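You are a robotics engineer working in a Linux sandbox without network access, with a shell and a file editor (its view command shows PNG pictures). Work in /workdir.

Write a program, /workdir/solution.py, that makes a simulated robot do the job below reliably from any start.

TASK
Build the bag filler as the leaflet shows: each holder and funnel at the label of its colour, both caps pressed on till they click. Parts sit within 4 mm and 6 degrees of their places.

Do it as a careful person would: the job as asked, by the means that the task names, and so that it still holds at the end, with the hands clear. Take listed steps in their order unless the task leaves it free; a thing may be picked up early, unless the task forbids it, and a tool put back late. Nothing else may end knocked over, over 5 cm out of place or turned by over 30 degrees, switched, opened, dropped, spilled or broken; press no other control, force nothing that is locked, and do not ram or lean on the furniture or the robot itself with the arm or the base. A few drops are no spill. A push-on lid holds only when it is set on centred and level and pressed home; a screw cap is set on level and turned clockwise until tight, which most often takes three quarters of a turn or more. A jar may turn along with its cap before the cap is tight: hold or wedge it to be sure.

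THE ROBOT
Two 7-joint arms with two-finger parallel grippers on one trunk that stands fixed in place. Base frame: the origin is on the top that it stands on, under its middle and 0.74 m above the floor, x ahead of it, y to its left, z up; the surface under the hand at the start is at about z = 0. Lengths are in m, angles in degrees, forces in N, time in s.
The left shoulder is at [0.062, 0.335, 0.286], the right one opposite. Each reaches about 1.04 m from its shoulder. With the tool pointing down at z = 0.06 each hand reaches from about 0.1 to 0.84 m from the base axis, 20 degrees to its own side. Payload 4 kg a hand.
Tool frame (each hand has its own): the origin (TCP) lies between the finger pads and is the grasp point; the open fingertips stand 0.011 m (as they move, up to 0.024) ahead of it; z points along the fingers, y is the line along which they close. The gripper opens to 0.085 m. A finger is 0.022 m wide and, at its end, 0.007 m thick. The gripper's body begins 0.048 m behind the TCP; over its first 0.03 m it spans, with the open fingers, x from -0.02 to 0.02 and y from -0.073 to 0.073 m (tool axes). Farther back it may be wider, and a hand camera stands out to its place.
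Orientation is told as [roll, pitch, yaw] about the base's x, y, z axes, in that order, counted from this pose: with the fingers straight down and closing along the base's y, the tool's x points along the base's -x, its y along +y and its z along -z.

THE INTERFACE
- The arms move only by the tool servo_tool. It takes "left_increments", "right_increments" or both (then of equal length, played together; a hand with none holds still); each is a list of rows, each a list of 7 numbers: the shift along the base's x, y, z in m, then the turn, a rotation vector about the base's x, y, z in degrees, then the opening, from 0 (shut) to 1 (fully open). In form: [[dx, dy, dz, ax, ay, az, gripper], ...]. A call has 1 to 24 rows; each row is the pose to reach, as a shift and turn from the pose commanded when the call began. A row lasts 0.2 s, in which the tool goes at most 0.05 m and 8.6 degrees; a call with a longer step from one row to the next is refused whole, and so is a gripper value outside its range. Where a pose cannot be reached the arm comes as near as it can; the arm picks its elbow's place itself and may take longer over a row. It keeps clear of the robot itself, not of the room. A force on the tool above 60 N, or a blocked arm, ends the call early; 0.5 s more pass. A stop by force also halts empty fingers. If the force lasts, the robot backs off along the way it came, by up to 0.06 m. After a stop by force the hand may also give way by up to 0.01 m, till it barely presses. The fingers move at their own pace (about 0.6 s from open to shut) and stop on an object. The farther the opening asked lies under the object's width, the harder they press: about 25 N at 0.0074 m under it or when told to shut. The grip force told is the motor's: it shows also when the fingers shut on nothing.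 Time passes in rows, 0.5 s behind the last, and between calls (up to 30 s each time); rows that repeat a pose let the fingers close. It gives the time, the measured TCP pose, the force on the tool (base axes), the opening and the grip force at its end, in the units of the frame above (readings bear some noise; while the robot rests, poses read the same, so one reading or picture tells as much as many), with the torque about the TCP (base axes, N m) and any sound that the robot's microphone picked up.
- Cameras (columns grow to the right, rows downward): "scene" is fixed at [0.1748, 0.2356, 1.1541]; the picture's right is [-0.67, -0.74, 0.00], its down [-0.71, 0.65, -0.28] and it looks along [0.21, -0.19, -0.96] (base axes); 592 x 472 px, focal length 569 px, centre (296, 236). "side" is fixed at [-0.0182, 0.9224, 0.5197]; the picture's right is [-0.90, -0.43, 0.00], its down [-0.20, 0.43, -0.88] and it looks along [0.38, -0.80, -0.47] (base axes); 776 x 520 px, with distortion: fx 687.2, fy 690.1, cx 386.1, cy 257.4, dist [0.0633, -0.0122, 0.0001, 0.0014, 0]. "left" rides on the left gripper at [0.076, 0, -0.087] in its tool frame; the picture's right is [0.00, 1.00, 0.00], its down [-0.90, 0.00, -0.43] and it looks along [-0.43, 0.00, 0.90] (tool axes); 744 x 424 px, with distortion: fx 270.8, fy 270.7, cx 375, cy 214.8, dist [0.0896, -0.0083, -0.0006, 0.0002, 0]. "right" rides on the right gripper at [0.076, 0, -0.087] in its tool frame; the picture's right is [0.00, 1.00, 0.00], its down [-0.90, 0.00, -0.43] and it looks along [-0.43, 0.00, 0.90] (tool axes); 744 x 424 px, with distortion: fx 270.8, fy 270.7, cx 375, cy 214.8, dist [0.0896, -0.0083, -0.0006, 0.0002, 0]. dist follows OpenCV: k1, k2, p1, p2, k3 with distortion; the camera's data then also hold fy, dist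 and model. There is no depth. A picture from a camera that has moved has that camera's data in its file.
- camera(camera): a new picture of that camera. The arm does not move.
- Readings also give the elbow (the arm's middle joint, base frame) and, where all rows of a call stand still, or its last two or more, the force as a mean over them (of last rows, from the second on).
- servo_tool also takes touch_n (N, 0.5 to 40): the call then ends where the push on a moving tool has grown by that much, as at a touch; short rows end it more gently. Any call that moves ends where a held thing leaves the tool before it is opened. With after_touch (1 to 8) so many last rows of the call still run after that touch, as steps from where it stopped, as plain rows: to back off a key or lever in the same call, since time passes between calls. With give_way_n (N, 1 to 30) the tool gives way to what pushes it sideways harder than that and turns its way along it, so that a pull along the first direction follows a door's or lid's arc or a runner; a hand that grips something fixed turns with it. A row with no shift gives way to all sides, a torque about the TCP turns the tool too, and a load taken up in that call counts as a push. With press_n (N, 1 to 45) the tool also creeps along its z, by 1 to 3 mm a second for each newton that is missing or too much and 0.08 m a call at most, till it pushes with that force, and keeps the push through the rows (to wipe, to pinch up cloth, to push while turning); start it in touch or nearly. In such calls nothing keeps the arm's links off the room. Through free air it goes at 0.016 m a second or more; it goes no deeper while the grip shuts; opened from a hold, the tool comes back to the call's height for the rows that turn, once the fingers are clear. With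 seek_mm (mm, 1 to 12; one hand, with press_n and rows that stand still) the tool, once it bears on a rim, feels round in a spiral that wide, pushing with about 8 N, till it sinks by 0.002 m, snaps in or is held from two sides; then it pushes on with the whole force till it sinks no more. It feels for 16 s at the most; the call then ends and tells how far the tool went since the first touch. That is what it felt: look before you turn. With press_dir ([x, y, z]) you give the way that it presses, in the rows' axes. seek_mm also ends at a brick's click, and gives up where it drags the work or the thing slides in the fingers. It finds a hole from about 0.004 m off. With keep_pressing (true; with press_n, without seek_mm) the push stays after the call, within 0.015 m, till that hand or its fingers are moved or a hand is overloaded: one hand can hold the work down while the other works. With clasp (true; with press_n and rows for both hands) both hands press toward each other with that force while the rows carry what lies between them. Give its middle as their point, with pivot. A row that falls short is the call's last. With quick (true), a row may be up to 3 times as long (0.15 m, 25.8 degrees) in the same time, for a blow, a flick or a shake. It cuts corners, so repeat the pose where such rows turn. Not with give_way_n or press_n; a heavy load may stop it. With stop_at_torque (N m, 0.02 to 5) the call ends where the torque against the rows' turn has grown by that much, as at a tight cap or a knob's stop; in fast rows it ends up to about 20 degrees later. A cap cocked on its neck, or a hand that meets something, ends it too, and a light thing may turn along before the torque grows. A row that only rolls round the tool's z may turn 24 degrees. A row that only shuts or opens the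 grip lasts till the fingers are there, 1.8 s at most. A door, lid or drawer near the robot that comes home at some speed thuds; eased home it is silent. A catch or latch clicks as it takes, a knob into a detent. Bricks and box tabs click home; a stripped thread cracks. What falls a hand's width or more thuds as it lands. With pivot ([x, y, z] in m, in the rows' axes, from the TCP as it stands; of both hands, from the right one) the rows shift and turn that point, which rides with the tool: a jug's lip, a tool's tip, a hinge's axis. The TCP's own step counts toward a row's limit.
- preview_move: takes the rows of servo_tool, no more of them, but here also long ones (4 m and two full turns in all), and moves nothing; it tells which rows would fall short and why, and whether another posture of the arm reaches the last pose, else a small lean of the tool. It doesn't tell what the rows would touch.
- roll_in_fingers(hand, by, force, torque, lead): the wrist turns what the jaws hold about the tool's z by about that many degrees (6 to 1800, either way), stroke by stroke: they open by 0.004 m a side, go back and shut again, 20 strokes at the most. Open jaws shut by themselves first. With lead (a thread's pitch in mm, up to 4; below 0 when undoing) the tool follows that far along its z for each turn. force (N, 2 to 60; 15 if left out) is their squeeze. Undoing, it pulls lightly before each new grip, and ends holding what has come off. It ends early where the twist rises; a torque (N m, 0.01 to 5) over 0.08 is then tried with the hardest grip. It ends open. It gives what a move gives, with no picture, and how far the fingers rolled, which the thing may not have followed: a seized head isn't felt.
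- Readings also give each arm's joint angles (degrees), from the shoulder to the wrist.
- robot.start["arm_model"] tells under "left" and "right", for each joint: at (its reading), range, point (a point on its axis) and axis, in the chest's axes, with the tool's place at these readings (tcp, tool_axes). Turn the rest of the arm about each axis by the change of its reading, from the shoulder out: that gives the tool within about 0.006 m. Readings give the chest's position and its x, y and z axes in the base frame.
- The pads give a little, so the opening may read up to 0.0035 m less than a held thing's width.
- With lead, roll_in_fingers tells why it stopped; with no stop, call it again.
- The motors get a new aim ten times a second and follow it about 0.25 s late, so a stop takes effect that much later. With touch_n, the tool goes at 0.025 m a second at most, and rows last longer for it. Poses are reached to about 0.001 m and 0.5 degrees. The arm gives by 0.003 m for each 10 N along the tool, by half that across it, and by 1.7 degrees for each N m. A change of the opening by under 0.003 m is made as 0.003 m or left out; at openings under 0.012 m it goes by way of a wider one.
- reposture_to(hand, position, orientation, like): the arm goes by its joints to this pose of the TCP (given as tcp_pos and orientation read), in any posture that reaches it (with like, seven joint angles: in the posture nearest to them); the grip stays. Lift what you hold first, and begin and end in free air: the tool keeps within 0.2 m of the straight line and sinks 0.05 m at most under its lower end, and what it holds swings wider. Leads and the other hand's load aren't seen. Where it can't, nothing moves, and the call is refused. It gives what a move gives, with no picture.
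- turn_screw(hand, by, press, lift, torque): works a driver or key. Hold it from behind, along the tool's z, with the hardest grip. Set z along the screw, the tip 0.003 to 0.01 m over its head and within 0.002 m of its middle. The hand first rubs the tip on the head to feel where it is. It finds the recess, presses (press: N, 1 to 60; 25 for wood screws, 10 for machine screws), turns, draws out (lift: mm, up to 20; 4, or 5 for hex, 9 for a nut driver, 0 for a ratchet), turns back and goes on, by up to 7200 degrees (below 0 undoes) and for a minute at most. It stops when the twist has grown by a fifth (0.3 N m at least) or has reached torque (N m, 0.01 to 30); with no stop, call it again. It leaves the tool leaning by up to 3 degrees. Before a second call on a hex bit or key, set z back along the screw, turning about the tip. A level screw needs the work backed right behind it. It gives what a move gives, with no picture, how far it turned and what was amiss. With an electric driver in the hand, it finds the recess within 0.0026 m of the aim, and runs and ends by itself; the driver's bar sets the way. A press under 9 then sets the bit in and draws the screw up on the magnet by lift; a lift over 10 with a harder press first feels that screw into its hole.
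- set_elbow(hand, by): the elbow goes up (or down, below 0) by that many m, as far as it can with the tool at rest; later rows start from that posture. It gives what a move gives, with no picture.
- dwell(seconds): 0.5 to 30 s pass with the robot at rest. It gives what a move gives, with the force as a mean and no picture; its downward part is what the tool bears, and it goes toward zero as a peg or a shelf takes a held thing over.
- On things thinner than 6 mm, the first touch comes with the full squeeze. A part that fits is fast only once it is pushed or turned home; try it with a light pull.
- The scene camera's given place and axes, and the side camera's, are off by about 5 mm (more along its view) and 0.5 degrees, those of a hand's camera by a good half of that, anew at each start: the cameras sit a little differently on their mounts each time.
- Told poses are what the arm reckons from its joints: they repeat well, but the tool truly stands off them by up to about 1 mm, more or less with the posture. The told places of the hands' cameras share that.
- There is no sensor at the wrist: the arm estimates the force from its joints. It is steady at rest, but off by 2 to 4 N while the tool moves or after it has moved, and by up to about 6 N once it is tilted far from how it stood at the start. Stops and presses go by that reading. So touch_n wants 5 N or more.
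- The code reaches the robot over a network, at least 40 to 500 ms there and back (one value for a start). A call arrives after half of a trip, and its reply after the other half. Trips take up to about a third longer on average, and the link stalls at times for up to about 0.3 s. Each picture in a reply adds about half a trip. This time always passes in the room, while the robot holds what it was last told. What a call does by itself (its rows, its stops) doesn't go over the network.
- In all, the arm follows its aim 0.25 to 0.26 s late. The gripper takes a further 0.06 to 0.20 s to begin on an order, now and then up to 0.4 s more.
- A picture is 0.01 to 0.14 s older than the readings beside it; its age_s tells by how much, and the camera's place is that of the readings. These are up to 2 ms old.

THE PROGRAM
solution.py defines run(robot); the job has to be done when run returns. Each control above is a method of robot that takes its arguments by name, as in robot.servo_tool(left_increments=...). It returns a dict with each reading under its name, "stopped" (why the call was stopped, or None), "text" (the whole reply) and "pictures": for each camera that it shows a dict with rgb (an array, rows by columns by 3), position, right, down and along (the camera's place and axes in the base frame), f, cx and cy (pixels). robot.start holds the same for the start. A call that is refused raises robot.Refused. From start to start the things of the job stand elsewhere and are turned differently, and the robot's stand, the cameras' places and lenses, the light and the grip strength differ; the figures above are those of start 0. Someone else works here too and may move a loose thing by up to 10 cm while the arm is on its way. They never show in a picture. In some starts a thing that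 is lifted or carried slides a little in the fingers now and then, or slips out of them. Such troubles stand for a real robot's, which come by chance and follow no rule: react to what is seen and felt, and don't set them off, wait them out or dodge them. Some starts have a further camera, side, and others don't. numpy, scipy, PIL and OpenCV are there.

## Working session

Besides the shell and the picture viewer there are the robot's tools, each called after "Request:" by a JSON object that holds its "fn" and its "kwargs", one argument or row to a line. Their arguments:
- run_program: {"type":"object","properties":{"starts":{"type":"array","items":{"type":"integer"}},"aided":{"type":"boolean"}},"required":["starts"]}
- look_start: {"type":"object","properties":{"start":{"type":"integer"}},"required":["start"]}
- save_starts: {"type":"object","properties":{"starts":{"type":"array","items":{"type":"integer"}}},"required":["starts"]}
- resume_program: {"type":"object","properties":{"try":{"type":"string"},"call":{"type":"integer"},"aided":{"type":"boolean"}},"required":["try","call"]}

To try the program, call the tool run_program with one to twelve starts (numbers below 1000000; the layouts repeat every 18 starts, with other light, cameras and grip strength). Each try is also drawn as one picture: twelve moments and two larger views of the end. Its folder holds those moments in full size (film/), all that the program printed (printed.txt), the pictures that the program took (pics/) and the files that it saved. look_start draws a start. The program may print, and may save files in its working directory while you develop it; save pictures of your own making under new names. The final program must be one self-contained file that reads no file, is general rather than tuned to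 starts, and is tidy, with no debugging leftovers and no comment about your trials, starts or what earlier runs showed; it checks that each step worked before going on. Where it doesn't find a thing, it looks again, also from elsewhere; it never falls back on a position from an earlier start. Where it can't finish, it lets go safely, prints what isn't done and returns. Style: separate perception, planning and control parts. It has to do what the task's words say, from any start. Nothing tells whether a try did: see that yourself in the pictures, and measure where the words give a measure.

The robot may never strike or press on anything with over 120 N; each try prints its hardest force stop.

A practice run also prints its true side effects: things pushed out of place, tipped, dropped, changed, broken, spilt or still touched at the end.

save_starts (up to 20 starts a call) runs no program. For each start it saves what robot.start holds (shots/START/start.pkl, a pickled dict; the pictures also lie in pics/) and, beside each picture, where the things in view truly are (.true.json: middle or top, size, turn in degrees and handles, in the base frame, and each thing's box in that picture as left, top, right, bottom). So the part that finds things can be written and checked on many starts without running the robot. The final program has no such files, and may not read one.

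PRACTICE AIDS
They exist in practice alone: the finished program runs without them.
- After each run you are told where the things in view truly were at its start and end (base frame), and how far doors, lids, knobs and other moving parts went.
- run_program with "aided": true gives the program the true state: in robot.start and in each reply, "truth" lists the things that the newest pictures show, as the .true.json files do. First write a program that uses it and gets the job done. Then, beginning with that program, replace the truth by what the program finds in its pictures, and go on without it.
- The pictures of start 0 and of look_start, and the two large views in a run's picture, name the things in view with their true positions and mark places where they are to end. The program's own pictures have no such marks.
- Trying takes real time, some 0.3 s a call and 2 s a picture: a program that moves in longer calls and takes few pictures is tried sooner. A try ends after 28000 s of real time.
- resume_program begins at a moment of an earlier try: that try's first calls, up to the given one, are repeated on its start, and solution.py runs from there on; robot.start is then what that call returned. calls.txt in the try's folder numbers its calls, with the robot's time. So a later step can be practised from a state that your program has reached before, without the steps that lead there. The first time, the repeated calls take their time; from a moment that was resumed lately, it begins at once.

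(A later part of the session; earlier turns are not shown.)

```bash
cd /workdir; grep -n "PLAN\|SETBACK" runs/014_start1/log.txt; awk '/PLAN.*deck/{f=1} f' runs/014_start1/log.txt | cut -c1-230 | head -150
```

```text
70:PLAN call 69 yellow holder [ 0.264 -0.045  0.034] -> yellow holder right grip 0 tilts 0/0 cpu 0 real 120
97:PLAN call 88 red holder [ 0.194 -0.261  0.034] -> red holder left grip 0 tilts 0/0 cpu 0 real 138
127:PLAN call 110 green holder [ 0.219 -0.157  0.034] -> green holder left grip 0 tilts 0/0 cpu 0 real 157
154:PLAN call 129 brown upright [0.394 0.507 0.078] -> second upright left grip 0 tilts 0/0 cpu 0 real 172
194:PLAN call 159 brown upright [0.386 0.581 0.078] -> first upright left grip 0 tilts 0/0 cpu 0 real 200
225:PLAN call 182  deck [0.336 0.395 0.022] -> deck left grip 0 tilts 0/0 cpu 0 real 217
238:SETBACK the deck has slipped out of the left hand
249:PLAN call 202  deck [0.349 0.047 0.009] -> deck right grip 1 tilts 0/0 cpu 0 real 235
283:PLAN call 228 black cap [0.192 0.517 0.018] -> second cap left grip 1 tilts 15/15 cpu 2 real 254
297:SETBACK the cap has slipped out of the left hand
309:PLAN call 250 black cap [0.225 0.599 0.018] -> second cap left grip 0 tilts 0/0 cpu 0 real 273
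340:PLAN call 273 black cap [0.359 0.306 0.011] -> [0.404 0.4   0.018] left grip 3 tilts 43/45 cpu 2 real 296
356:SETBACK the cap has slid too far in the fingers
375:PLAN call 301 black cap [0.364 0.318 0.011] -> [0.404 0.4   0.019] left grip 0 tilts 0/2 cpu 39 real 367
396:SETBACK the cap has slid too far in the fingers
398:SETBACK the cap has slipped out of the left hand
409:PLAN call 329 black cap [0.398 0.396 0.018] -> [0.26  0.656 0.011] left grip 3 tilts 30/62 cpu 47 real 454
426:SETBACK the cap has slid too far in the fingers
442:PLAN call 355 black cap [0.396 0.396 0.018] -> [0.26  0.656 0.011] left grip 3 tilts 30/62 cpu 45 real 534
464:PLAN call 372 black cap [0.261 0.656 0.011] -> [0.26  0.656 0.01 ] left grip 2 tilts 43/45 cpu 3 real 559
488:PLAN call 391 black cap [0.259 0.656 0.01 ] -> first cap left grip 0 tilts 0/0 cpu 0 real 577
506:SETBACK the cap has slid too far in the fingers
561:SETBACK no way was found to bring the first cap to its place
562:SETBACK no way was found to bring the first cap to its place
563:SETBACK no way was found to bring the first cap to its place
PLAN call 182  deck [0.336 0.395 0.022] -> deck left grip 0 tilts 0/0 cpu 0 real 217
   183 servo l 14  t364 [336.6, 395.9, 102.4] F [0.2, -0.5, 0.6] w 32.0  
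   184 servo l 2  t366 [336.6, 395.8, 102.5] F [0.3, -0.4, 0.7] w 78.4  
   185 LOOK l view 50 take
      followed deck 0.71 moved [-0.1, -0.5, -0.1] 0.1 err[0.4, 0.5, 0.5] tilt 0.1/0 dyaw -0.5
   186 servo l 2  t367 [336.8, 394.0, 102.4] F [0.1, -0.1, 1.0] w 78.4  
   187 servo l 16 {'touch_n': 6.0} t371 [336.3, 394.6, 32.4] F [1.4, -0.5, 0.6] w 78.4  
   188 LOOK l view 51 _grasp
      followed deck 0.79 moved [-0.0, -0.1, -0.2] 0.0 err[0.4, 0.3, 0.3] tilt 0.1/0 dyaw -0.6
   189 servo l 2  t373 [336.6, 394.6, 32.5] F [1.9, -0.6, 1.7] w 58.0  
   190 servo l 4 {'touch_n': 12.0} t375 [336.7, 394.6, 44.3] F [0.9, -0.8, -1.1] w 58.0  
   191 servo l 3  t376 [335.9, 394.4, 71.6] F [1.3, -1.6, -1.5] w 58.0  
   192 servo l 22  t382 [324.0, 98.4, 190.5] F [1.3, 0.1, 0.0] w 49.1 the held thing left the tool {'heard': 'thud'}
SETBACK the deck has slipped out of the left hand
   193 servo l 13  t386 [319.1, 91.4, 168.0] F [1.3, -0.3, 0.6] w 49.1  
   194 repos l 0  t388 [318.8, 91.1, 168.7] F [0.0, -0.5, -0.8] w 49.1  
   195 servo l 13  t392 [316.6, 83.2, 153.7] F [1.2, -0.2, -0.5] w 49.1  
   196 repos l 0  t394 [316.3, 83.2, 154.3] F [0.8, 0.1, 0.2] w 49.1  
   197 servo l 2  t395 [316.4, 82.5, 152.8] F [1.3, 0.2, 0.2] w 49.1  
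   198 LOOK l view 52 views_from
   199 servo l 14  t398 [336.8, 86.7, 153.7] F [-0.8, -0.1, 0.3] w 49.1  
   200 LOOK l view 53 views_from
   201 servo l 14  t402 [338.0, 108.2, 152.9] F [-0.3, 0.8, 0.0] w 49.1  
   202 LOOK l view 54 views_from
PLAN call 202  deck [0.349 0.047 0.009] -> deck right grip 1 tilts 0/0 cpu 0 real 235
   203 servo l 11  t407 [330.4, 381.3, 228.7] F [0.0, 0.5, 1.4] w 49.1  
   204 repos l 0  t409 [331.0, 381.5, 229.2] F [0.2, 0.0, 1.0] w 49.1  
   205 servo l 9  t412 [186.2, 499.7, 265.9] F [0.7, -1.3, 1.3] w 49.1  
   206 repos l 0  t414 [186.8, 500.0, 266.2] F [1.4, -1.0, 1.1] w 49.1  
   207 servo l 2  t415 [162.5, 505.5, 270.3] F [0.2, 0.5, 1.0] w 49.1  
   208 servo r 20  t419 [349.2, 46.9, 95.2] F [0.2, -0.4, 0.5] w 56.0  
   209 servo r 2  t420 [349.2, 46.9, 95.2] F [0.2, -0.5, 0.5] w 78.0  
   210 LOOK r view 55 take
      followed deck 0.73 moved [-0.3, 0.2, -0.0] 0.5 err[-0.0, 0.8, 0.4] tilt 0.4/177 dyaw -0.0
   211 servo r 2  t422 [349.3, 46.9, 95.1] F [0.2, -0.3, 0.2] w 78.0  
   212 servo r 15 {'touch_n': 6.0} t425 [349.0, 46.2, 25.9] F [-0.6, 0.5, 1.1] w 78.0  
   213 LOOK r view 56 _grasp
      followed deck 0.73 moved [0.0, -0.3, -0.1] 0.4 err[0.0, 0.5, 0.3] tilt 0.9/177 dyaw -0.0
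   214 servo r 2  t428 [348.9, 46.4, 26.3] F [-0.8, 1.1, 0.1] w 58.0  
   215 servo r 5 {'touch_n': 12.0} t429 [349.3, 47.1, 37.6] F [-1.2, 1.1, -2.2] w 58.0  
   216 servo r 3  t430 [349.1, 46.6, 75.6] F [-1.4, 0.3, -1.9] w 58.0  
   217 servo r 6  t432 [324.3, 98.9, 196.1] F [-0.6, 0.8, -2.0] w 58.0  
   218 LOOK r view 57 _lined_up
      inhand deck 0.72 moved [-0.1, -0.9, -0.1] 0.7 err[0.5, 0.2, -0.0] tilt 0.8/177 dyaw 0.0
      followed base 0.76 moved [-0.2, 0.1, -0.1] 0.0 err[0.7, 1.1, 1.2] tilt 0.1/0 dyaw 0.2
   219 servo r 4  t434 [284.3, 157.2, 196.1] F [-1.0, 0.2, -1.1] w 58.0  
   220 LOOK r view 58 _lined_up
      inhand deck 0.85 moved [0.2, 0.4, -3.9] 0.2 err[-0.1, 0.2, 0.0] tilt 0.4/180 dyaw -0.1
   221 servo r 2  t436 [284.1, 156.5, 178.6] F [-0.6, -0.2, -0.9] w 58.0  
   222 LOOK r view 59 _lined_up
      inhand deck 0.85 moved [-0.1, 0.0, -0.1] 0.0 err[0.5, 0.5, 0.5] tilt 0.4/180 dyaw -0.1
   223 servo r 2  t437 [284.0, 156.6, 178.2] F [-0.6, -0.2, -0.9] w 58.0  
   224 servo r 17 {'touch_n': 6.0} t441 [284.9, 157.4, 150.0] F [-0.2, 0.1, -0.1] w 58.0 TOUCH 
   225 servo r 2  t442 [284.9, 157.4, 150.0] F [-0.1, 0.3, -0.3] w 78.4  
   226 servo r 5 {'touch_n': 12.0} t444 [284.6, 156.9, 170.3] F [-0.7, 1.3, 0.0] w 78.4  
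   227 servo r 4  t445 [283.8, 156.6, 220.1] F [-0.6, 0.4, 0.4] w 78.4  
   228 LOOK r view 60 confirm
      followed deck 0.81 moved [0.4, 0.2, -0.4] 0.2 err[0.0, 1.0, -0.2] tilt 0.2/180 dyaw 0.3
PLAN call 228 black cap [0.192 0.517 0.018] -> second cap left grip 1 tilts 15/15 cpu 2 real 254
   229 servo r 22  t453 [256.7, -381.7, 269.9] F [0.2, 1.5, 0.4] w 78.4  
   230 servo l 7  t455 [208.1, 533.6, 105.0] F [0.5, 0.5, 0.7] w 49.1  
   231 servo l 2  t456 [207.8, 533.5, 105.0] F [0.4, 0.4, 0.7] w 42.4  
   232 LOOK l view 61 take
      followed cap 0.83 moved [-0.7, -1.2, 0.0] 0.0 err[0.2, -0.6, -0.5] tilt 0.0/0
   233 servo l 2  t457 [207.1, 532.8, 105.1] F [0.6, 0.3, 0.6] w 42.4  
   234 servo l 15 {'touch_n': 6.0} t461 [194.9, 519.2, 37.9] F [0.4, -0.6, 1.4] w 42.4  
   235 LOOK l view 62 _grasp
      followed cap 0.69 moved [-0.0, -0.1, 0.1] 0.0 err[0.2, -0.7, -0.4] tilt 0.0/0
   236 servo l 2  t462 [194.8, 519.1, 37.9] F [0.5, -0.6, 1.6] w 22.4  
   237 servo l 5 {'touch_n': 12.0} t464 [195.0, 519.1, 49.8] F [-0.2, 0.2, 1.1] w 22.4  
   238 servo l 3  t465 [194.6, 519.8, 78.2] F [-0.4, 0.1, 0.8] w 22.4  
   239 servo l 9  t468 [276.6, 369.4, 143.8] F [-1.6, 1.2, 0.6] w 14.4 the held thing left the tool 
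SETBACK the cap has slipped out of the left hand
   240 servo l 14  t471 [283.5, 353.7, 152.8] F [0.1, 0.5, 0.6] w 14.4  
   241 LOOK l view 63 views_from
   242 servo l 14  t475 [293.5, 372.0, 153.1] F [0.1, 0.2, 0.6] w 14.4  
   243 LOOK l view 64 views_from
   244 servo l 14  t478 [278.0, 386.5, 153.1] F [0.9, 0.0, 1.3] w 14.4  
   245 LOOK l view 65 views_from
   246 servo l 24  t485 [355.5, 311.8, 120.5] F [0.1, -0.2, 0.6] w 14.4  
   247 servo l 2  t486 [357.7, 310.2, 119.4] F [0.1, 0.0, 1.3] w 14.4  
   248 LOOK l view 66 views_from
   249 servo l 18  t491 [369.8, 316.8, 155.9] F [0.0, 1.2, 1.0] w 14.4  
   250 LOOK l view 67 views_from
PLAN call 250 black cap [0.225 0.599 0.018] -> second cap left grip 0 tilts 0/0 cpu 0 real 273
   251 servo l 12  t495 [224.7, 599.0, 106.3] F [0.5, -0.1, 1.2] w 14.4  
   252 servo l 2  t497 [224.7, 598.8, 106.3] F [0.5, -0.3, 0.8] w 42.4  
   253 LOOK l view 68 take
      followed cap 0.8 moved [-0.6, -0.8, 0.0] 0.0 err[0.2, -0.1, -0.5] tilt 0.0/0
   254 servo l 2  t498 [223.9, 598.4, 106.3] F [0.6, -0.4, 1.1] w 42.4  
   255 servo l 15 {'touch_n': 6.0} t502 [224.4, 597.4, 36.9] F [0.8, -0.1, 1.0] w 42.4  
   256 LOOK l view 69 _grasp
      followed cap 0.62 moved [0.0, -0.0, 0.0] 0.0 err[0.2, -0.1, -0.4] tilt 0.0/0
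   257 servo l 2  t503 [224.5, 597.5, 37.1] F [0.8, -0.1, 1.3] w 22.7  
   258 servo l 5 {'touch_n': 12.0} t505 [224.3, 597.7, 48.7] F [1.4, -0.4, 0.2] w 22.7  
   259 servo l 3  t506 [224.2, 598.2, 77.0] F [0.2, 1.2, -0.2] w 22.7  
   260 servo l 17  t510 [435.3, 305.6, 187.1] F [0.0, 0.5, 0.6] w 22.7  
   261 repos l 0  t512 [435.1, 305.9, 186.9] F [0.0, -0.3, 0.0] w 22.7  
   262 servo l 5  t514 [398.9, 234.1, 202.7] F [-0.1, 0.0, 0.6] w 22.7  
   263 LOOK l view 70 _lined_up
      inhand cap 0.89 moved [1.6, -0.3, 2.3] 0.4 err[1.7, -0.2, 2.5] tilt 0.3/0
      followed deck 0.6 moved [0.8, -0.6, 0.0] 0.2 err[0.4, 0.3, 0.2] tilt 0.1/180 dyaw 0.3
   264 servo l 3  t515 [397.2, 234.6, 179.1] F [0.4, 0.2, 0.5] w 22.7  
   265 LOOK l view 71 _lined_up
      inhand cap 0.82 moved [0.1, 0.3, 0.0] 0.0 err[2.2, -0.5, 1.9] tilt 0.2/1
      followed deck 0.66 moved [0.1, 0.2, 0.0] 0.0 err[0.5, 0.4, 0.2] tilt 0.1/180 dyaw 0.4
   266 servo l 2  t517 [397.1, 234.6, 179.3] F [0.5, 0.2, 0.5] w 22.7  
   267 servo l 13 {'touch_n': 6.0} t520 [398.3, 234.4, 164.5] F [0.5, 0.2, 2.5] w 22.7 TOUCH 
   268 servo l 10 {'press_n': 20, 'press_dir': [0, 0, -1]} t522 [399.5, 234.1, 161.7] F [-0.2, 0.8, 18.7] w 22.7  {'heard': 'snap'}
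   269 servo l 3  t523 [398.6, 234.3, 161.6] F [1.3, -0.5, 5.6] w 22.7  
   270 servo l 2  t525 [398.5, 234.3, 161.6] F [0.9, -0.1, 1.0] w 43.2  
   271 servo l 6 {'touch_n': 12.0} t526 [397.3, 235.1, 179.7] F [0.7, -0.7, 0.3] w 43.2  
   272 servo l 4  t528 [398.0, 234.1, 232.1] F [0.5, -0.9, -0.6] w 43.2  
   273 LOOK l view 72 confirm
      followed cap 0.85 moved [-0.1, -0.3, 0.7] 1.5 err[1.3, -0.0, 0.6] tilt 1.5/0
PLAN call 273 black cap [0.359 0.306 0.011] -> [0.404 0.4   0.018] left grip 3 tilts 43/45 cpu 2 real 296
   274 servo l 21  t535 [365.4, 371.2, 81.2] F [0.1, 0.7, 1.9] w 43.2  
   275 servo l 2  t536 [365.6, 371.3, 81.3] F [0.2, 0.6, 2.0] w 43.2  
   276 LOOK l view 73 take
      followed cap 0.66 moved [1.2, 0.6, 0.0] 1.6 err[0.0, -0.1, 0.5] tilt 87.7/88
   277 servo l 2  t537 [368.8, 371.6, 80.6] F [0.5, 0.7, 1.4] w 43.2  
   278 servo l 15 {'touch_n': 6.0} t541 [362.1, 324.2, 29.4] F [-0.2, 1.0, 0.8] w 43.2  
   279 LOOK l view 74 _grasp
      followed cap 0.68 moved [0.1, 0.6, 0.1] 0.2 err[0.1, 0.5, 0.6] tilt 87.7/88
   280 servo l 2  t542 [362.3, 324.4, 29.5] F [-0.2, 1.2, 0.9] w 22.4  
   281 servo l 4 {'touch_n': 12.0} t544 [362.5, 324.5, 41.3] F [-0.4, 0.4, 1.1] w 22.4  
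   282 servo l 3  t545 [362.8, 324.5, 69.9] F [0.4, 0.5, 1.1] w 22.4  
   283 servo l 24  t551 [413.1, 414.2, 76.6] F [2.4, 0.2, 0.9] w 21.6  
   284 servo l 4  t552 [391.7, 412.5, 76.6] F [0.7, -0.6, 0.5] w 21.2  
   285 LOOK l view 75 _lined_up
      inhand cap 0.72 moved [4.6, -4.4, -12.0] 28.3 err[3.5, -2.1, -9.1] tilt 28.2/6
SETBACK the cap has slid too far in the fingers
   286 servo l 8 {'touch_n': 12.0} t555 [391.4, 412.6, 106.6] F [1.7, -1.0, 1.2] w 21.2  
   287 servo l 21  t560 [393.5, 343.2, 85.4] F [0.6, 0.2, 1.8] w 21.2  
   288 repos l 0  t562 [394.0, 344.2, 85.4] F [0.6, 0.0, 0.1] w 21.2  
   289 servo l 7  t564 [362.1, 321.1, 87.0] F [0.4, -0.3, 0.6] w 21.2  
   290 LOOK l view 76 _lined_up
      inhand cap 0.72 moved [0.9, -1.4, 0.3] 0.4 err[0.3, -6.9, -8.1] tilt 87.4/61
   291 servo l 3  t566 [360.7, 322.7, 52.5] F [1.3, -0.8, 0.5] w 21.2  
   292 servo l 6 {'touch_n': 6.0} t568 [360.4, 322.3, 42.6] F [1.4, -0.6, 1.0] w 20.8  
   293 servo l 2  t569 [361.1, 323.1, 42.9] F [1.5, -0.5, 0.9] w 42.8  
   294 servo l 5 {'touch_n': 12.0} t570 [361.6, 327.5, 61.9] F [1.8, -0.3, -0.2] w 42.8  
   295 servo l 4  t572 [363.2, 340.1, 110.0] F [-0.3, -0.8, -0.7] w 42.8  
   296 LOOK l view 77 put
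      followed cap 0.28 moved [3.4, 5.5, 0.0] 1.3 err[-0.5, -6.0, 0.6] tilt 87.7/87
   297 servo l 24  t578 [345.5, 317.1, 115.0] F [-0.2, 0.4, 0.8] w 42.8  
   298 servo l 7  t580 [357.7, 310.9, 119.5] F [0.3, -0.1, -0.8] w 42.8  
   299 LOOK l view 78 views_from
   300 servo l 22  t586 [369.1, 317.0, 155.5] F [0.0, -0.2, 1.1] w 42.8  
   301 LOOK l view 79 views_from
```

View /workdir/runs/014_start1/film.png

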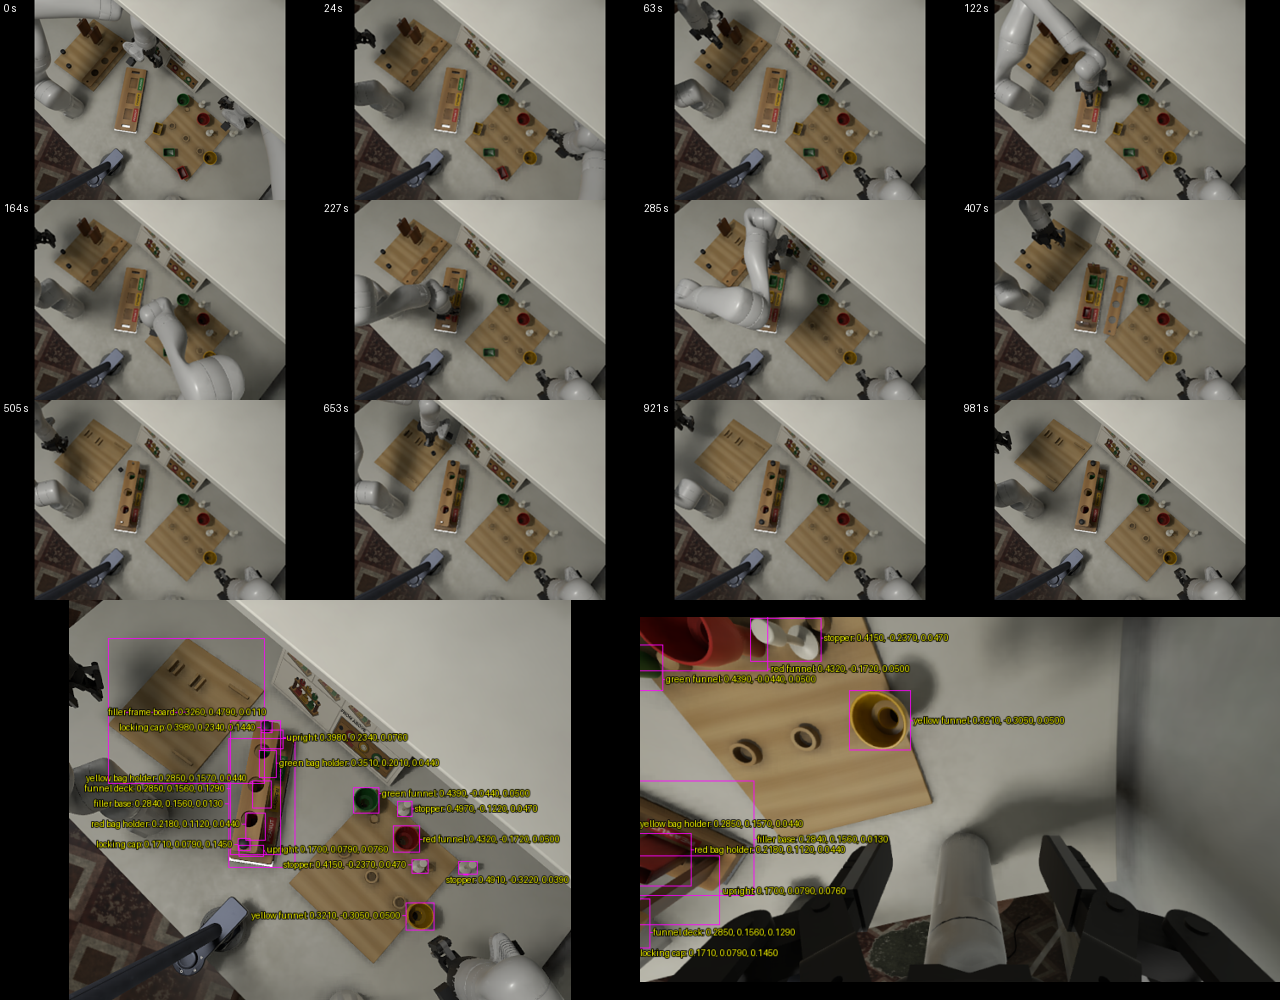

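```bash
cd /workdir; sed -n '375,565p' runs/014_start1/log.txt | cut -c1-200
```

```text
PLAN call 301 black cap [0.364 0.318 0.011] -> [0.404 0.4   0.019] left grip 0 tilts 0/2 cpu 39 real 367
   302 servo l 7  t618 [356.4, 325.6, 110.0] F [0.3, 0.0, 0.5] w 42.8  
   303 repos l 0  t620 [356.5, 325.5, 109.5] F [0.8, -0.5, 0.2] w 42.8  
   304 servo l 3  t621 [363.8, 317.5, 100.7] F [0.8, 0.7, 0.0] w 42.8  
   305 servo l 2  t622 [363.8, 317.4, 100.6] F [0.8, 0.8, 0.0] w 42.8  
   306 LOOK l view 80 take
      followed cap 0.68 moved [-0.1, -0.5, 0.0] 0.2 err[-0.3, -2.0, 0.1] tilt 90.5/87
   307 servo l 2  t623 [363.8, 317.4, 100.7] F [0.8, 0.7, -0.1] w 42.8  
   308 servo l 16 {'touch_n': 6.0} t627 [363.7, 316.8, 30.7] F [1.4, -0.4, 0.1] w 42.8  
   309 LOOK l view 81 _grasp
      followed cap 0.55 moved [0.2, -0.4, 0.0] 0.3 err[-0.1, -2.4, 0.2] tilt 90.4/87
   310 servo l 2  t629 [363.5, 316.8, 30.5] F [1.2, -0.3, 0.2] w 22.7  
   311 servo l 4 {'touch_n': 12.0} t630 [363.3, 317.0, 42.5] F [1.4, -0.6, -0.3] w 22.7  
   312 servo l 3  t631 [363.4, 316.6, 80.8] F [1.7, 0.8, -0.6] w 22.7  
   313 servo l 24  t637 [358.1, 371.1, 96.8] F [0.0, -0.3, 0.6] w 22.7  
   314 servo l 2  t638 [359.0, 372.0, 96.7] F [0.0, -0.2, 0.0] w 22.7  
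   315 repos l 0  t640 [358.6, 371.1, 96.6] F [0.1, -0.3, 0.4] w 22.7  
   316 servo l 24  t646 [400.1, 397.6, 79.7] F [1.2, 0.2, 1.0] w 22.7  
   317 servo l 3  t647 [402.6, 399.9, 78.6] F [1.2, -0.4, 0.1] w 22.7  
   318 LOOK l view 82 _lined_up
      inhand cap 0.51 moved [-1.0, -0.1, 3.4] 3.2 err[1.5, -0.3, 2.7] tilt 84.8/89
SETBACK the cap has slid too far in the fingers
   319 servo l 8 {'touch_n': 12.0} t648 [402.6, 399.6, 94.0] F [0.9, 0.5, 0.0] w 14.4 the held thing left the tool 
SETBACK the cap has slipped out of the left hand
   320 servo l 21  t653 [410.5, 383.9, 154.2] F [0.3, 0.1, -0.7] w 14.4  
   321 LOOK l view 83 views_from
   322 servo l 14  t657 [419.8, 403.5, 153.3] F [1.3, 0.2, 0.8] w 14.4  
   323 LOOK l view 84 views_from
   324 servo l 14  t660 [403.4, 416.8, 153.2] F [0.8, 0.7, 0.9] w 14.4  
   325 LOOK l view 85 views_from
   326 servo l 22  t671 [384.8, 407.2, 98.6] F [0.5, 0.7, 0.0] w 14.4  
   327 LOOK l view 86 views_from
   328 servo l 18  t676 [389.8, 382.3, 98.5] F [-0.5, 0.6, 0.8] w 14.4  
   329 LOOK l view 87 views_from
PLAN call 329 black cap [0.398 0.396 0.018] -> [0.26  0.656 0.011] left grip 3 tilts 30/62 cpu 47 real 454
   330 servo l 20  t710 [439.2, 371.7, 97.5] F [-0.3, 0.1, 0.3] w 14.4  
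   331 servo l 2  t712 [439.0, 371.8, 97.4] F [-0.3, 0.0, 0.3] w 42.4  
   332 LOOK l view 88 take
      followed cap 0.81 moved [-0.6, 0.2, 0.0] 0.0 err[-0.4, 0.3, -0.5] tilt 179.7/180
   333 servo l 2  t713 [438.2, 372.1, 98.0] F [0.1, 0.0, 0.0] w 42.4  
   334 servo l 16 {'touch_n': 6.0} t716 [407.8, 390.0, 36.5] F [-0.3, 0.2, 0.5] w 42.4  
   335 LOOK l view 89 _grasp
      followed cap 0.68 moved [-0.1, -0.0, 0.1] 0.0 err[-0.5, 0.3, -0.4] tilt 179.6/180
   336 servo l 2  t718 [407.9, 389.9, 36.6] F [-0.2, 0.3, 0.6] w 21.2  
   337 servo l 4 {'touch_n': 12.0} t719 [407.9, 390.3, 49.0] F [-1.1, 0.4, -0.3] w 21.2  
   338 servo l 3  t720 [408.1, 390.1, 77.6] F [-1.1, 0.3, 0.8] w 21.2  
   339 servo l 23  t726 [260.6, 651.9, 70.0] F [1.9, -0.1, 0.5] w 21.2  
   340 repos l 0  t728 [261.1, 651.6, 69.6] F [1.8, -0.6, 1.0] w 21.2  
   341 servo l 3  t730 [240.3, 656.1, 63.5] F [1.7, -1.7, 1.9] w 21.2  
   342 LOOK l view 90 _lined_up
      inhand cap 0.76 moved [1.9, 0.3, 0.2] 4.1 err[1.6, 0.4, 1.3] tilt 92.0/92
SETBACK the cap has slid too far in the fingers
   343 servo l 8 {'touch_n': 12.0} t732 [240.2, 655.6, 92.8] F [1.4, -0.7, 0.9] w 21.2  
   344 servo l 8  t735 [350.3, 646.0, 80.6] F [1.3, -0.4, 1.4] w 21.2  
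   345 repos l 0  t737 [350.3, 645.5, 79.9] F [1.9, 0.3, 0.0] w 21.2  
   346 servo l 13  t740 [420.1, 426.5, 76.8] F [-0.8, 0.9, -0.1] w 21.2  
   347 repos l 0  t742 [420.4, 426.3, 77.4] F [0.6, 0.8, 0.7] w 21.2  
   348 servo l 3  t743 [407.6, 398.4, 79.2] F [0.1, -0.2, 0.4] w 21.2  
   349 LOOK l view 91 _lined_up
      inhand cap 0.88 moved [0.0, -0.5, 1.6] 0.6 err[1.5, 0.7, 0.1] tilt 179.1/179
   350 servo l 3  t745 [407.7, 399.5, 43.6] F [-0.3, -0.1, 0.9] w 21.2  
   351 servo l 6 {'touch_n': 6.0} t746 [407.7, 398.9, 38.1] F [0.1, 0.4, 1.7] w 21.2 TOUCH 
   352 servo l 2  t748 [407.7, 399.0, 38.1] F [0.2, 0.6, 0.9] w 42.4  
   353 servo l 6 {'touch_n': 12.0} t750 [416.3, 401.3, 55.9] F [-0.2, 0.5, 0.5] w 42.4  
   354 servo l 4  t751 [437.2, 407.0, 101.0] F [-0.5, 0.3, 1.1] w 42.4  
   355 LOOK l view 92 put
      followed cap 0.81 moved [-1.0, -0.1, 0.0] 0.0 err[0.5, 0.1, -0.3] tilt 179.6/180
PLAN call 355 black cap [0.396 0.396 0.018] -> [0.26  0.656 0.011] left grip 3 tilts 30/62 cpu 45 real 534
   356 servo l 2  t782 [442.0, 407.8, 97.7] F [-1.2, 0.0, 0.9] w 42.4  
   357 servo l 2  t783 [442.0, 408.0, 97.9] F [-1.2, 0.1, 1.0] w 42.4  
   358 LOOK l view 93 take
      followed cap 0.81 moved [-0.1, 0.1, 0.0] 0.0 err[0.4, 0.3, -0.3] tilt 179.6/180
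   359 servo l 2  t784 [442.0, 408.0, 97.9] F [-1.3, 0.1, 0.9] w 42.4  
   360 servo l 15 {'touch_n': 6.0} t788 [407.9, 399.3, 37.0] F [0.5, -0.5, 1.4] w 42.4  
   361 LOOK l view 94 _grasp
      followed cap 0.76 moved [0.0, -0.2, 0.0] 0.0 err[0.4, 0.0, -0.3] tilt 179.6/180
   362 servo l 2  t790 [408.1, 399.4, 37.1] F [0.4, -0.6, 1.8] w 21.2  
   363 servo l 5 {'touch_n': 12.0} t791 [408.3, 399.2, 49.4] F [0.3, -0.6, 1.5] w 21.2  
   364 servo l 3  t792 [408.2, 399.7, 77.4] F [0.5, 0.8, 0.9] w 21.2  
   365 servo l 23  t798 [240.1, 655.6, 62.9] F [2.1, -1.2, 1.2] w 21.2  
   366 LOOK l view 95 _lined_up
      inhand cap 0.75 moved [1.8, 0.1, 0.1] 0.2 err[1.7, 0.7, 0.5] tilt 88.0/88
   367 servo l 3  t800 [238.5, 656.3, 28.5] F [1.5, -0.5, 1.6] w 21.2  
   368 servo l 6 {'touch_n': 6.0} t802 [238.4, 655.6, 23.2] F [1.6, -0.3, 2.2] w 21.2 TOUCH 
   369 servo l 2  t803 [238.4, 655.5, 23.1] F [1.6, -0.4, 1.1] w 42.4  
   370 servo l 5 {'touch_n': 12.0} t804 [220.3, 655.5, 32.2] F [1.6, 0.0, 0.7] w 42.4  
   371 servo l 4  t806 [176.2, 656.2, 55.9] F [1.8, -0.7, 0.6] w 42.4  
   372 LOOK l view 96 put
      followed cap 0.75 moved [0.7, -0.1, 0.0] 0.1 err[2.7, -0.1, 0.4] tilt 88.0/86
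PLAN call 372 black cap [0.261 0.656 0.011] -> [0.26  0.656 0.01 ] left grip 2 tilts 43/45 cpu 3 real 559
   373 servo l 24  t814 [159.5, 886.5, 49.9] F [0.7, -1.5, -0.1] w 42.4  
   374 servo l 24  t820 [325.0, 655.3, 78.7] F [-0.6, 1.9, 1.4] w 42.4  
   375 servo l 2  t821 [324.9, 655.6, 78.5] F [-0.6, 2.0, 1.3] w 42.4  
   376 LOOK l view 97 take
      followed cap 0.82 moved [-1.9, -0.2, 0.0] 0.8 err[0.8, -0.4, 0.4] tilt 88.0/86
   377 servo l 2  t822 [323.5, 654.7, 79.2] F [-0.5, 2.1, 1.5] w 42.4  
   378 servo l 16 {'touch_n': 6.0} t826 [275.6, 655.5, 27.6] F [-1.4, 1.8, 1.1] w 42.4  
   379 LOOK l view 98 _grasp
      followed cap 0.68 moved [-0.2, -0.2, 0.0] 1.0 err[0.6, -0.5, 0.5] tilt 87.9/86
   380 servo l 2  t827 [275.8, 655.5, 27.7] F [-1.5, 1.8, 1.1] w 22.7  
   381 servo l 5 {'touch_n': 12.0} t829 [275.8, 655.5, 39.6] F [-0.9, 1.8, 0.5] w 22.7  
   382 servo l 3  t830 [275.2, 655.0, 68.1] F [-1.4, 1.0, 0.6] w 22.7  
   383 servo l 24  t835 [271.6, 666.6, 66.8] F [0.6, 0.5, 2.5] w 22.7  
   384 servo l 3  t836 [271.1, 667.2, 66.8] F [-0.1, 0.4, 2.4] w 22.7  
   385 LOOK l view 99 _lined_up
      inhand cap 0.81 moved [0.7, 0.5, 0.6] 2.3 err[0.9, 0.6, 0.6] tilt 2.3/1
   386 servo l 3  t838 [270.0, 665.4, 33.3] F [-0.3, 0.7, 2.2] w 22.7  
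   387 servo l 7 {'touch_n': 6.0} t840 [270.3, 666.7, 28.3] F [-0.5, 0.2, 2.7] w 22.7 TOUCH 
   388 servo l 2  t841 [270.3, 666.7, 28.3] F [-0.6, 0.5, 2.1] w 42.4  
   389 servo l 6 {'touch_n': 12.0} t843 [279.2, 676.1, 42.6] F [-0.9, 0.7, 2.6] w 42.4  
   390 servo l 4  t844 [303.2, 699.8, 79.4] F [0.3, 0.1, 1.3] w 42.4  
   391 LOOK l view 100 put
      followed cap 0.87 moved [-0.6, -0.5, 0.0] 0.0 err[-0.6, -0.5, -0.5] tilt 0.0/0
PLAN call 391 black cap [0.259 0.656 0.01 ] -> first cap left grip 0 tilts 0/0 cpu 0 real 577
   392 servo l 12  t848 [259.1, 654.7, 98.9] F [0.8, -0.2, -0.1] w 42.4  
   393 servo l 2  t849 [259.3, 654.8, 98.8] F [0.9, -0.3, 0.0] w 42.4  
   394 LOOK l view 101 take
      followed cap 0.83 moved [0.6, 0.3, 0.0] 0.0 err[-0.1, -0.1, -0.5] tilt 0.0/0
   395 servo l 2  t850 [259.8, 655.6, 98.0] F [1.6, -0.7, 0.1] w 42.4  
   396 servo l 15 {'touch_n': 6.0} t853 [259.7, 655.5, 28.2] F [0.6, 0.9, 0.0] w 42.4  
   397 LOOK l view 102 _grasp
      followed cap 0.67 moved [0.1, 0.2, 0.1] 0.0 err[0.0, 0.0, -0.4] tilt 0.1/0
   398 servo l 2  t855 [259.7, 655.6, 28.3] F [0.6, 0.8, 0.1] w 22.7  
   399 servo l 4 {'touch_n': 12.0} t857 [260.4, 655.9, 40.1] F [0.7, -0.3, -0.1] w 22.7  
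   400 servo l 3  t858 [260.2, 656.3, 68.5] F [1.0, 0.8, 0.3] w 22.7  
   401 servo l 20  t863 [250.8, 126.2, 227.0] F [0.9, -0.2, 0.5] w 22.7  
   402 repos l 0  t865 [251.2, 126.6, 226.7] F [1.3, 0.2, 0.4] w 22.7  
   403 servo l 4  t866 [170.0, 79.3, 202.6] F [1.3, -0.4, 0.7] w 22.7  
   404 LOOK l view 103 _lined_up
      inhand cap 0.92 moved [2.3, -0.2, 2.7] 6.4 err[2.7, 0.2, 2.6] tilt 6.4/0
      followed deck 0.78 moved [-0.1, -0.0, 0.0] 0.2 err[0.4, 0.4, 0.2] tilt 0.1/180 dyaw 0.2
SETBACK the cap has slid too far in the fingers
   405 servo l 8 {'touch_n': 12.0} t869 [170.6, 79.3, 232.2] F [0.9, -1.6, -0.1] w 22.7  
   406 servo l 24 {'touch_n': 6.0} t874 [171.0, 79.3, 164.1] F [1.3, -0.1, 1.4] w 22.7 TOUCH 
   407 servo l 2  t876 [171.0, 79.3, 164.1] F [1.4, -0.2, 0.1] w 43.2  
   408 servo l 6 {'touch_n': 12.0} t877 [170.3, 79.0, 184.1] F [1.0, -0.5, 0.9] w 43.2  
   409 servo l 4  t879 [170.9, 79.0, 233.2] F [1.1, 0.1, 0.1] w 43.2  
   410 servo l 18  t883 [162.3, 506.2, 270.2] F [2.0, 0.4, -0.6] w 43.2  
   411 servo r 10  t886 [379.8, -420.2, 209.4] F [-0.5, 0.1, 0.6] w 78.4  
   412 LOOK r view 104 views_from
   413 servo r 8  t888 [379.8, -219.3, 209.3] F [-1.1, 0.1, 1.3] w 78.4  
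   414 LOOK r view 105 views_from
   415 servo r 8  t890 [379.9, -19.7, 209.6] F [-0.6, -0.5, 0.1] w 78.4  
   416 LOOK r view 106 views_from
   417 servo r 6  t892 [239.8, -60.5, 210.3] F [-0.4, -0.1, -0.6] w 78.4  
   418 LOOK r view 107 views_from
   419 servo r 7  t894 [239.1, -239.9, 210.0] F [-1.3, 0.5, 0.6] w 78.4  
   420 LOOK r view 108 views_from
   421 servo r 8  t896 [240.0, -440.2, 210.5] F [-1.0, 0.7, 0.0] w 78.4  
   422 LOOK r view 109 views_from
   423 servo r 17  t900 [290.0, -439.4, 209.8] F [-0.7, 1.3, -1.4] w 78.4  
   424 LOOK r view 110 views_from
   425 servo r 7  t902 [289.4, -280.0, 209.6] F [-1.1, 0.5, -0.5] w 78.4  
   426 LOOK r view 111 views_from
   427 servo r 7  t904 [289.8, -119.7, 209.7] F [-1.2, 0.2, 0.2] w 78.4  
   428 LOOK r view 112 views_from
   429 servo r 11  t908 [257.5, -381.8, 270.2] F [-0.1, 0.9, -0.2] w 78.4  
   430 repos r 0  t910 [257.4, -381.6, 270.1] F [0.4, 1.0, -0.2] w 78.4  
   431 servo l 16  t914 [379.5, 119.8, 209.5] F [1.2, 0.4, 0.5] w 43.2  
   432 LOOK l view 113 views_from
   433 servo l 10  t916 [379.5, 370.3, 209.6] F [0.3, 0.1, 0.3] w 43.2  
   434 LOOK l view 114 views_from
   435 servo l 9  t919 [379.5, 600.2, 209.6] F [1.2, 0.2, -0.1] w 43.2  
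   436 LOOK l view 115 views_from
   437 servo l 6  t921 [239.6, 619.6, 210.3] F [1.1, -0.1, -0.4] w 43.2  
   438 LOOK l view 116 views_from
   439 servo l 9  t924 [240.3, 400.0, 210.2] F [0.9, 0.3, 0.5] w 43.2  
   440 LOOK l view 117 views_from
   441 servo l 9  t926 [253.7, 184.0, 210.6] F [0.6, 0.4, 0.6] w 43.2  
   442 repos l 0  t928 [253.4, 184.4, 211.0] F [0.3, -0.3, 0.8] w 43.2  
   443 servo l 2  t929 [239.8, 159.9, 209.6] F [1.3, 0.1, 1.3] w 43.2  
   444 LOOK l view 118 views_from
   445 servo l 9  t932 [262.0, 150.3, 212.1] F [1.2, 0.4, 0.5] w 43.2  
   446 repos l 0  t933 [261.5, 149.7, 212.5] F [1.0, 0.5, 0.4] w 43.2  
   447 servo l 11  t935 [289.8, 140.4, 209.7] F [1.7, 0.1, 0.8] w 43.2  
   448 LOOK l view 119 views_from
   449 servo l 7  t938 [289.6, 320.6, 209.8] F [1.0, -0.6, 0.1] w 43.2  
   450 LOOK l view 120 views_from
   451 servo l 7  t940 [289.4, 499.8, 209.9] F [1.5, -0.4, 0.1] w 43.2  
   452 LOOK l view 121 views_from
   453 servo l 18  t957 [478.4, 444.9, 189.0] F [0.0, -1.1, -0.9] w 43.2  
   454 repos l 0  t959 [477.7, 444.9, 189.9] F [0.0, -0.6, 0.7] w 43.2  
   455 servo l 17  t963 [563.8, 345.1, 149.0] F [0.2, 0.1, -0.2] w 43.2  
   456 LOOK l view 122 views_from
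   457 servo l 19  t968 [547.3, 344.3, 149.8] F [0.3, -0.6, -1.3] w 43.2  
   458 LOOK l view 123 views_from
SETBACK no way was found to bring the first cap to its place
SETBACK no way was found to bring the first cap to its place
SETBACK no way was found to bring the first cap to its place
   459 servo l 16  t978 [175.4, 490.6, 283.4] F [0.3, 0.1, 0.1] w 43.2  
   460 repos l 0  t980 [175.7, 490.2, 283.7] F [-0.4, -0.6, -0.3] w 43.2  
```

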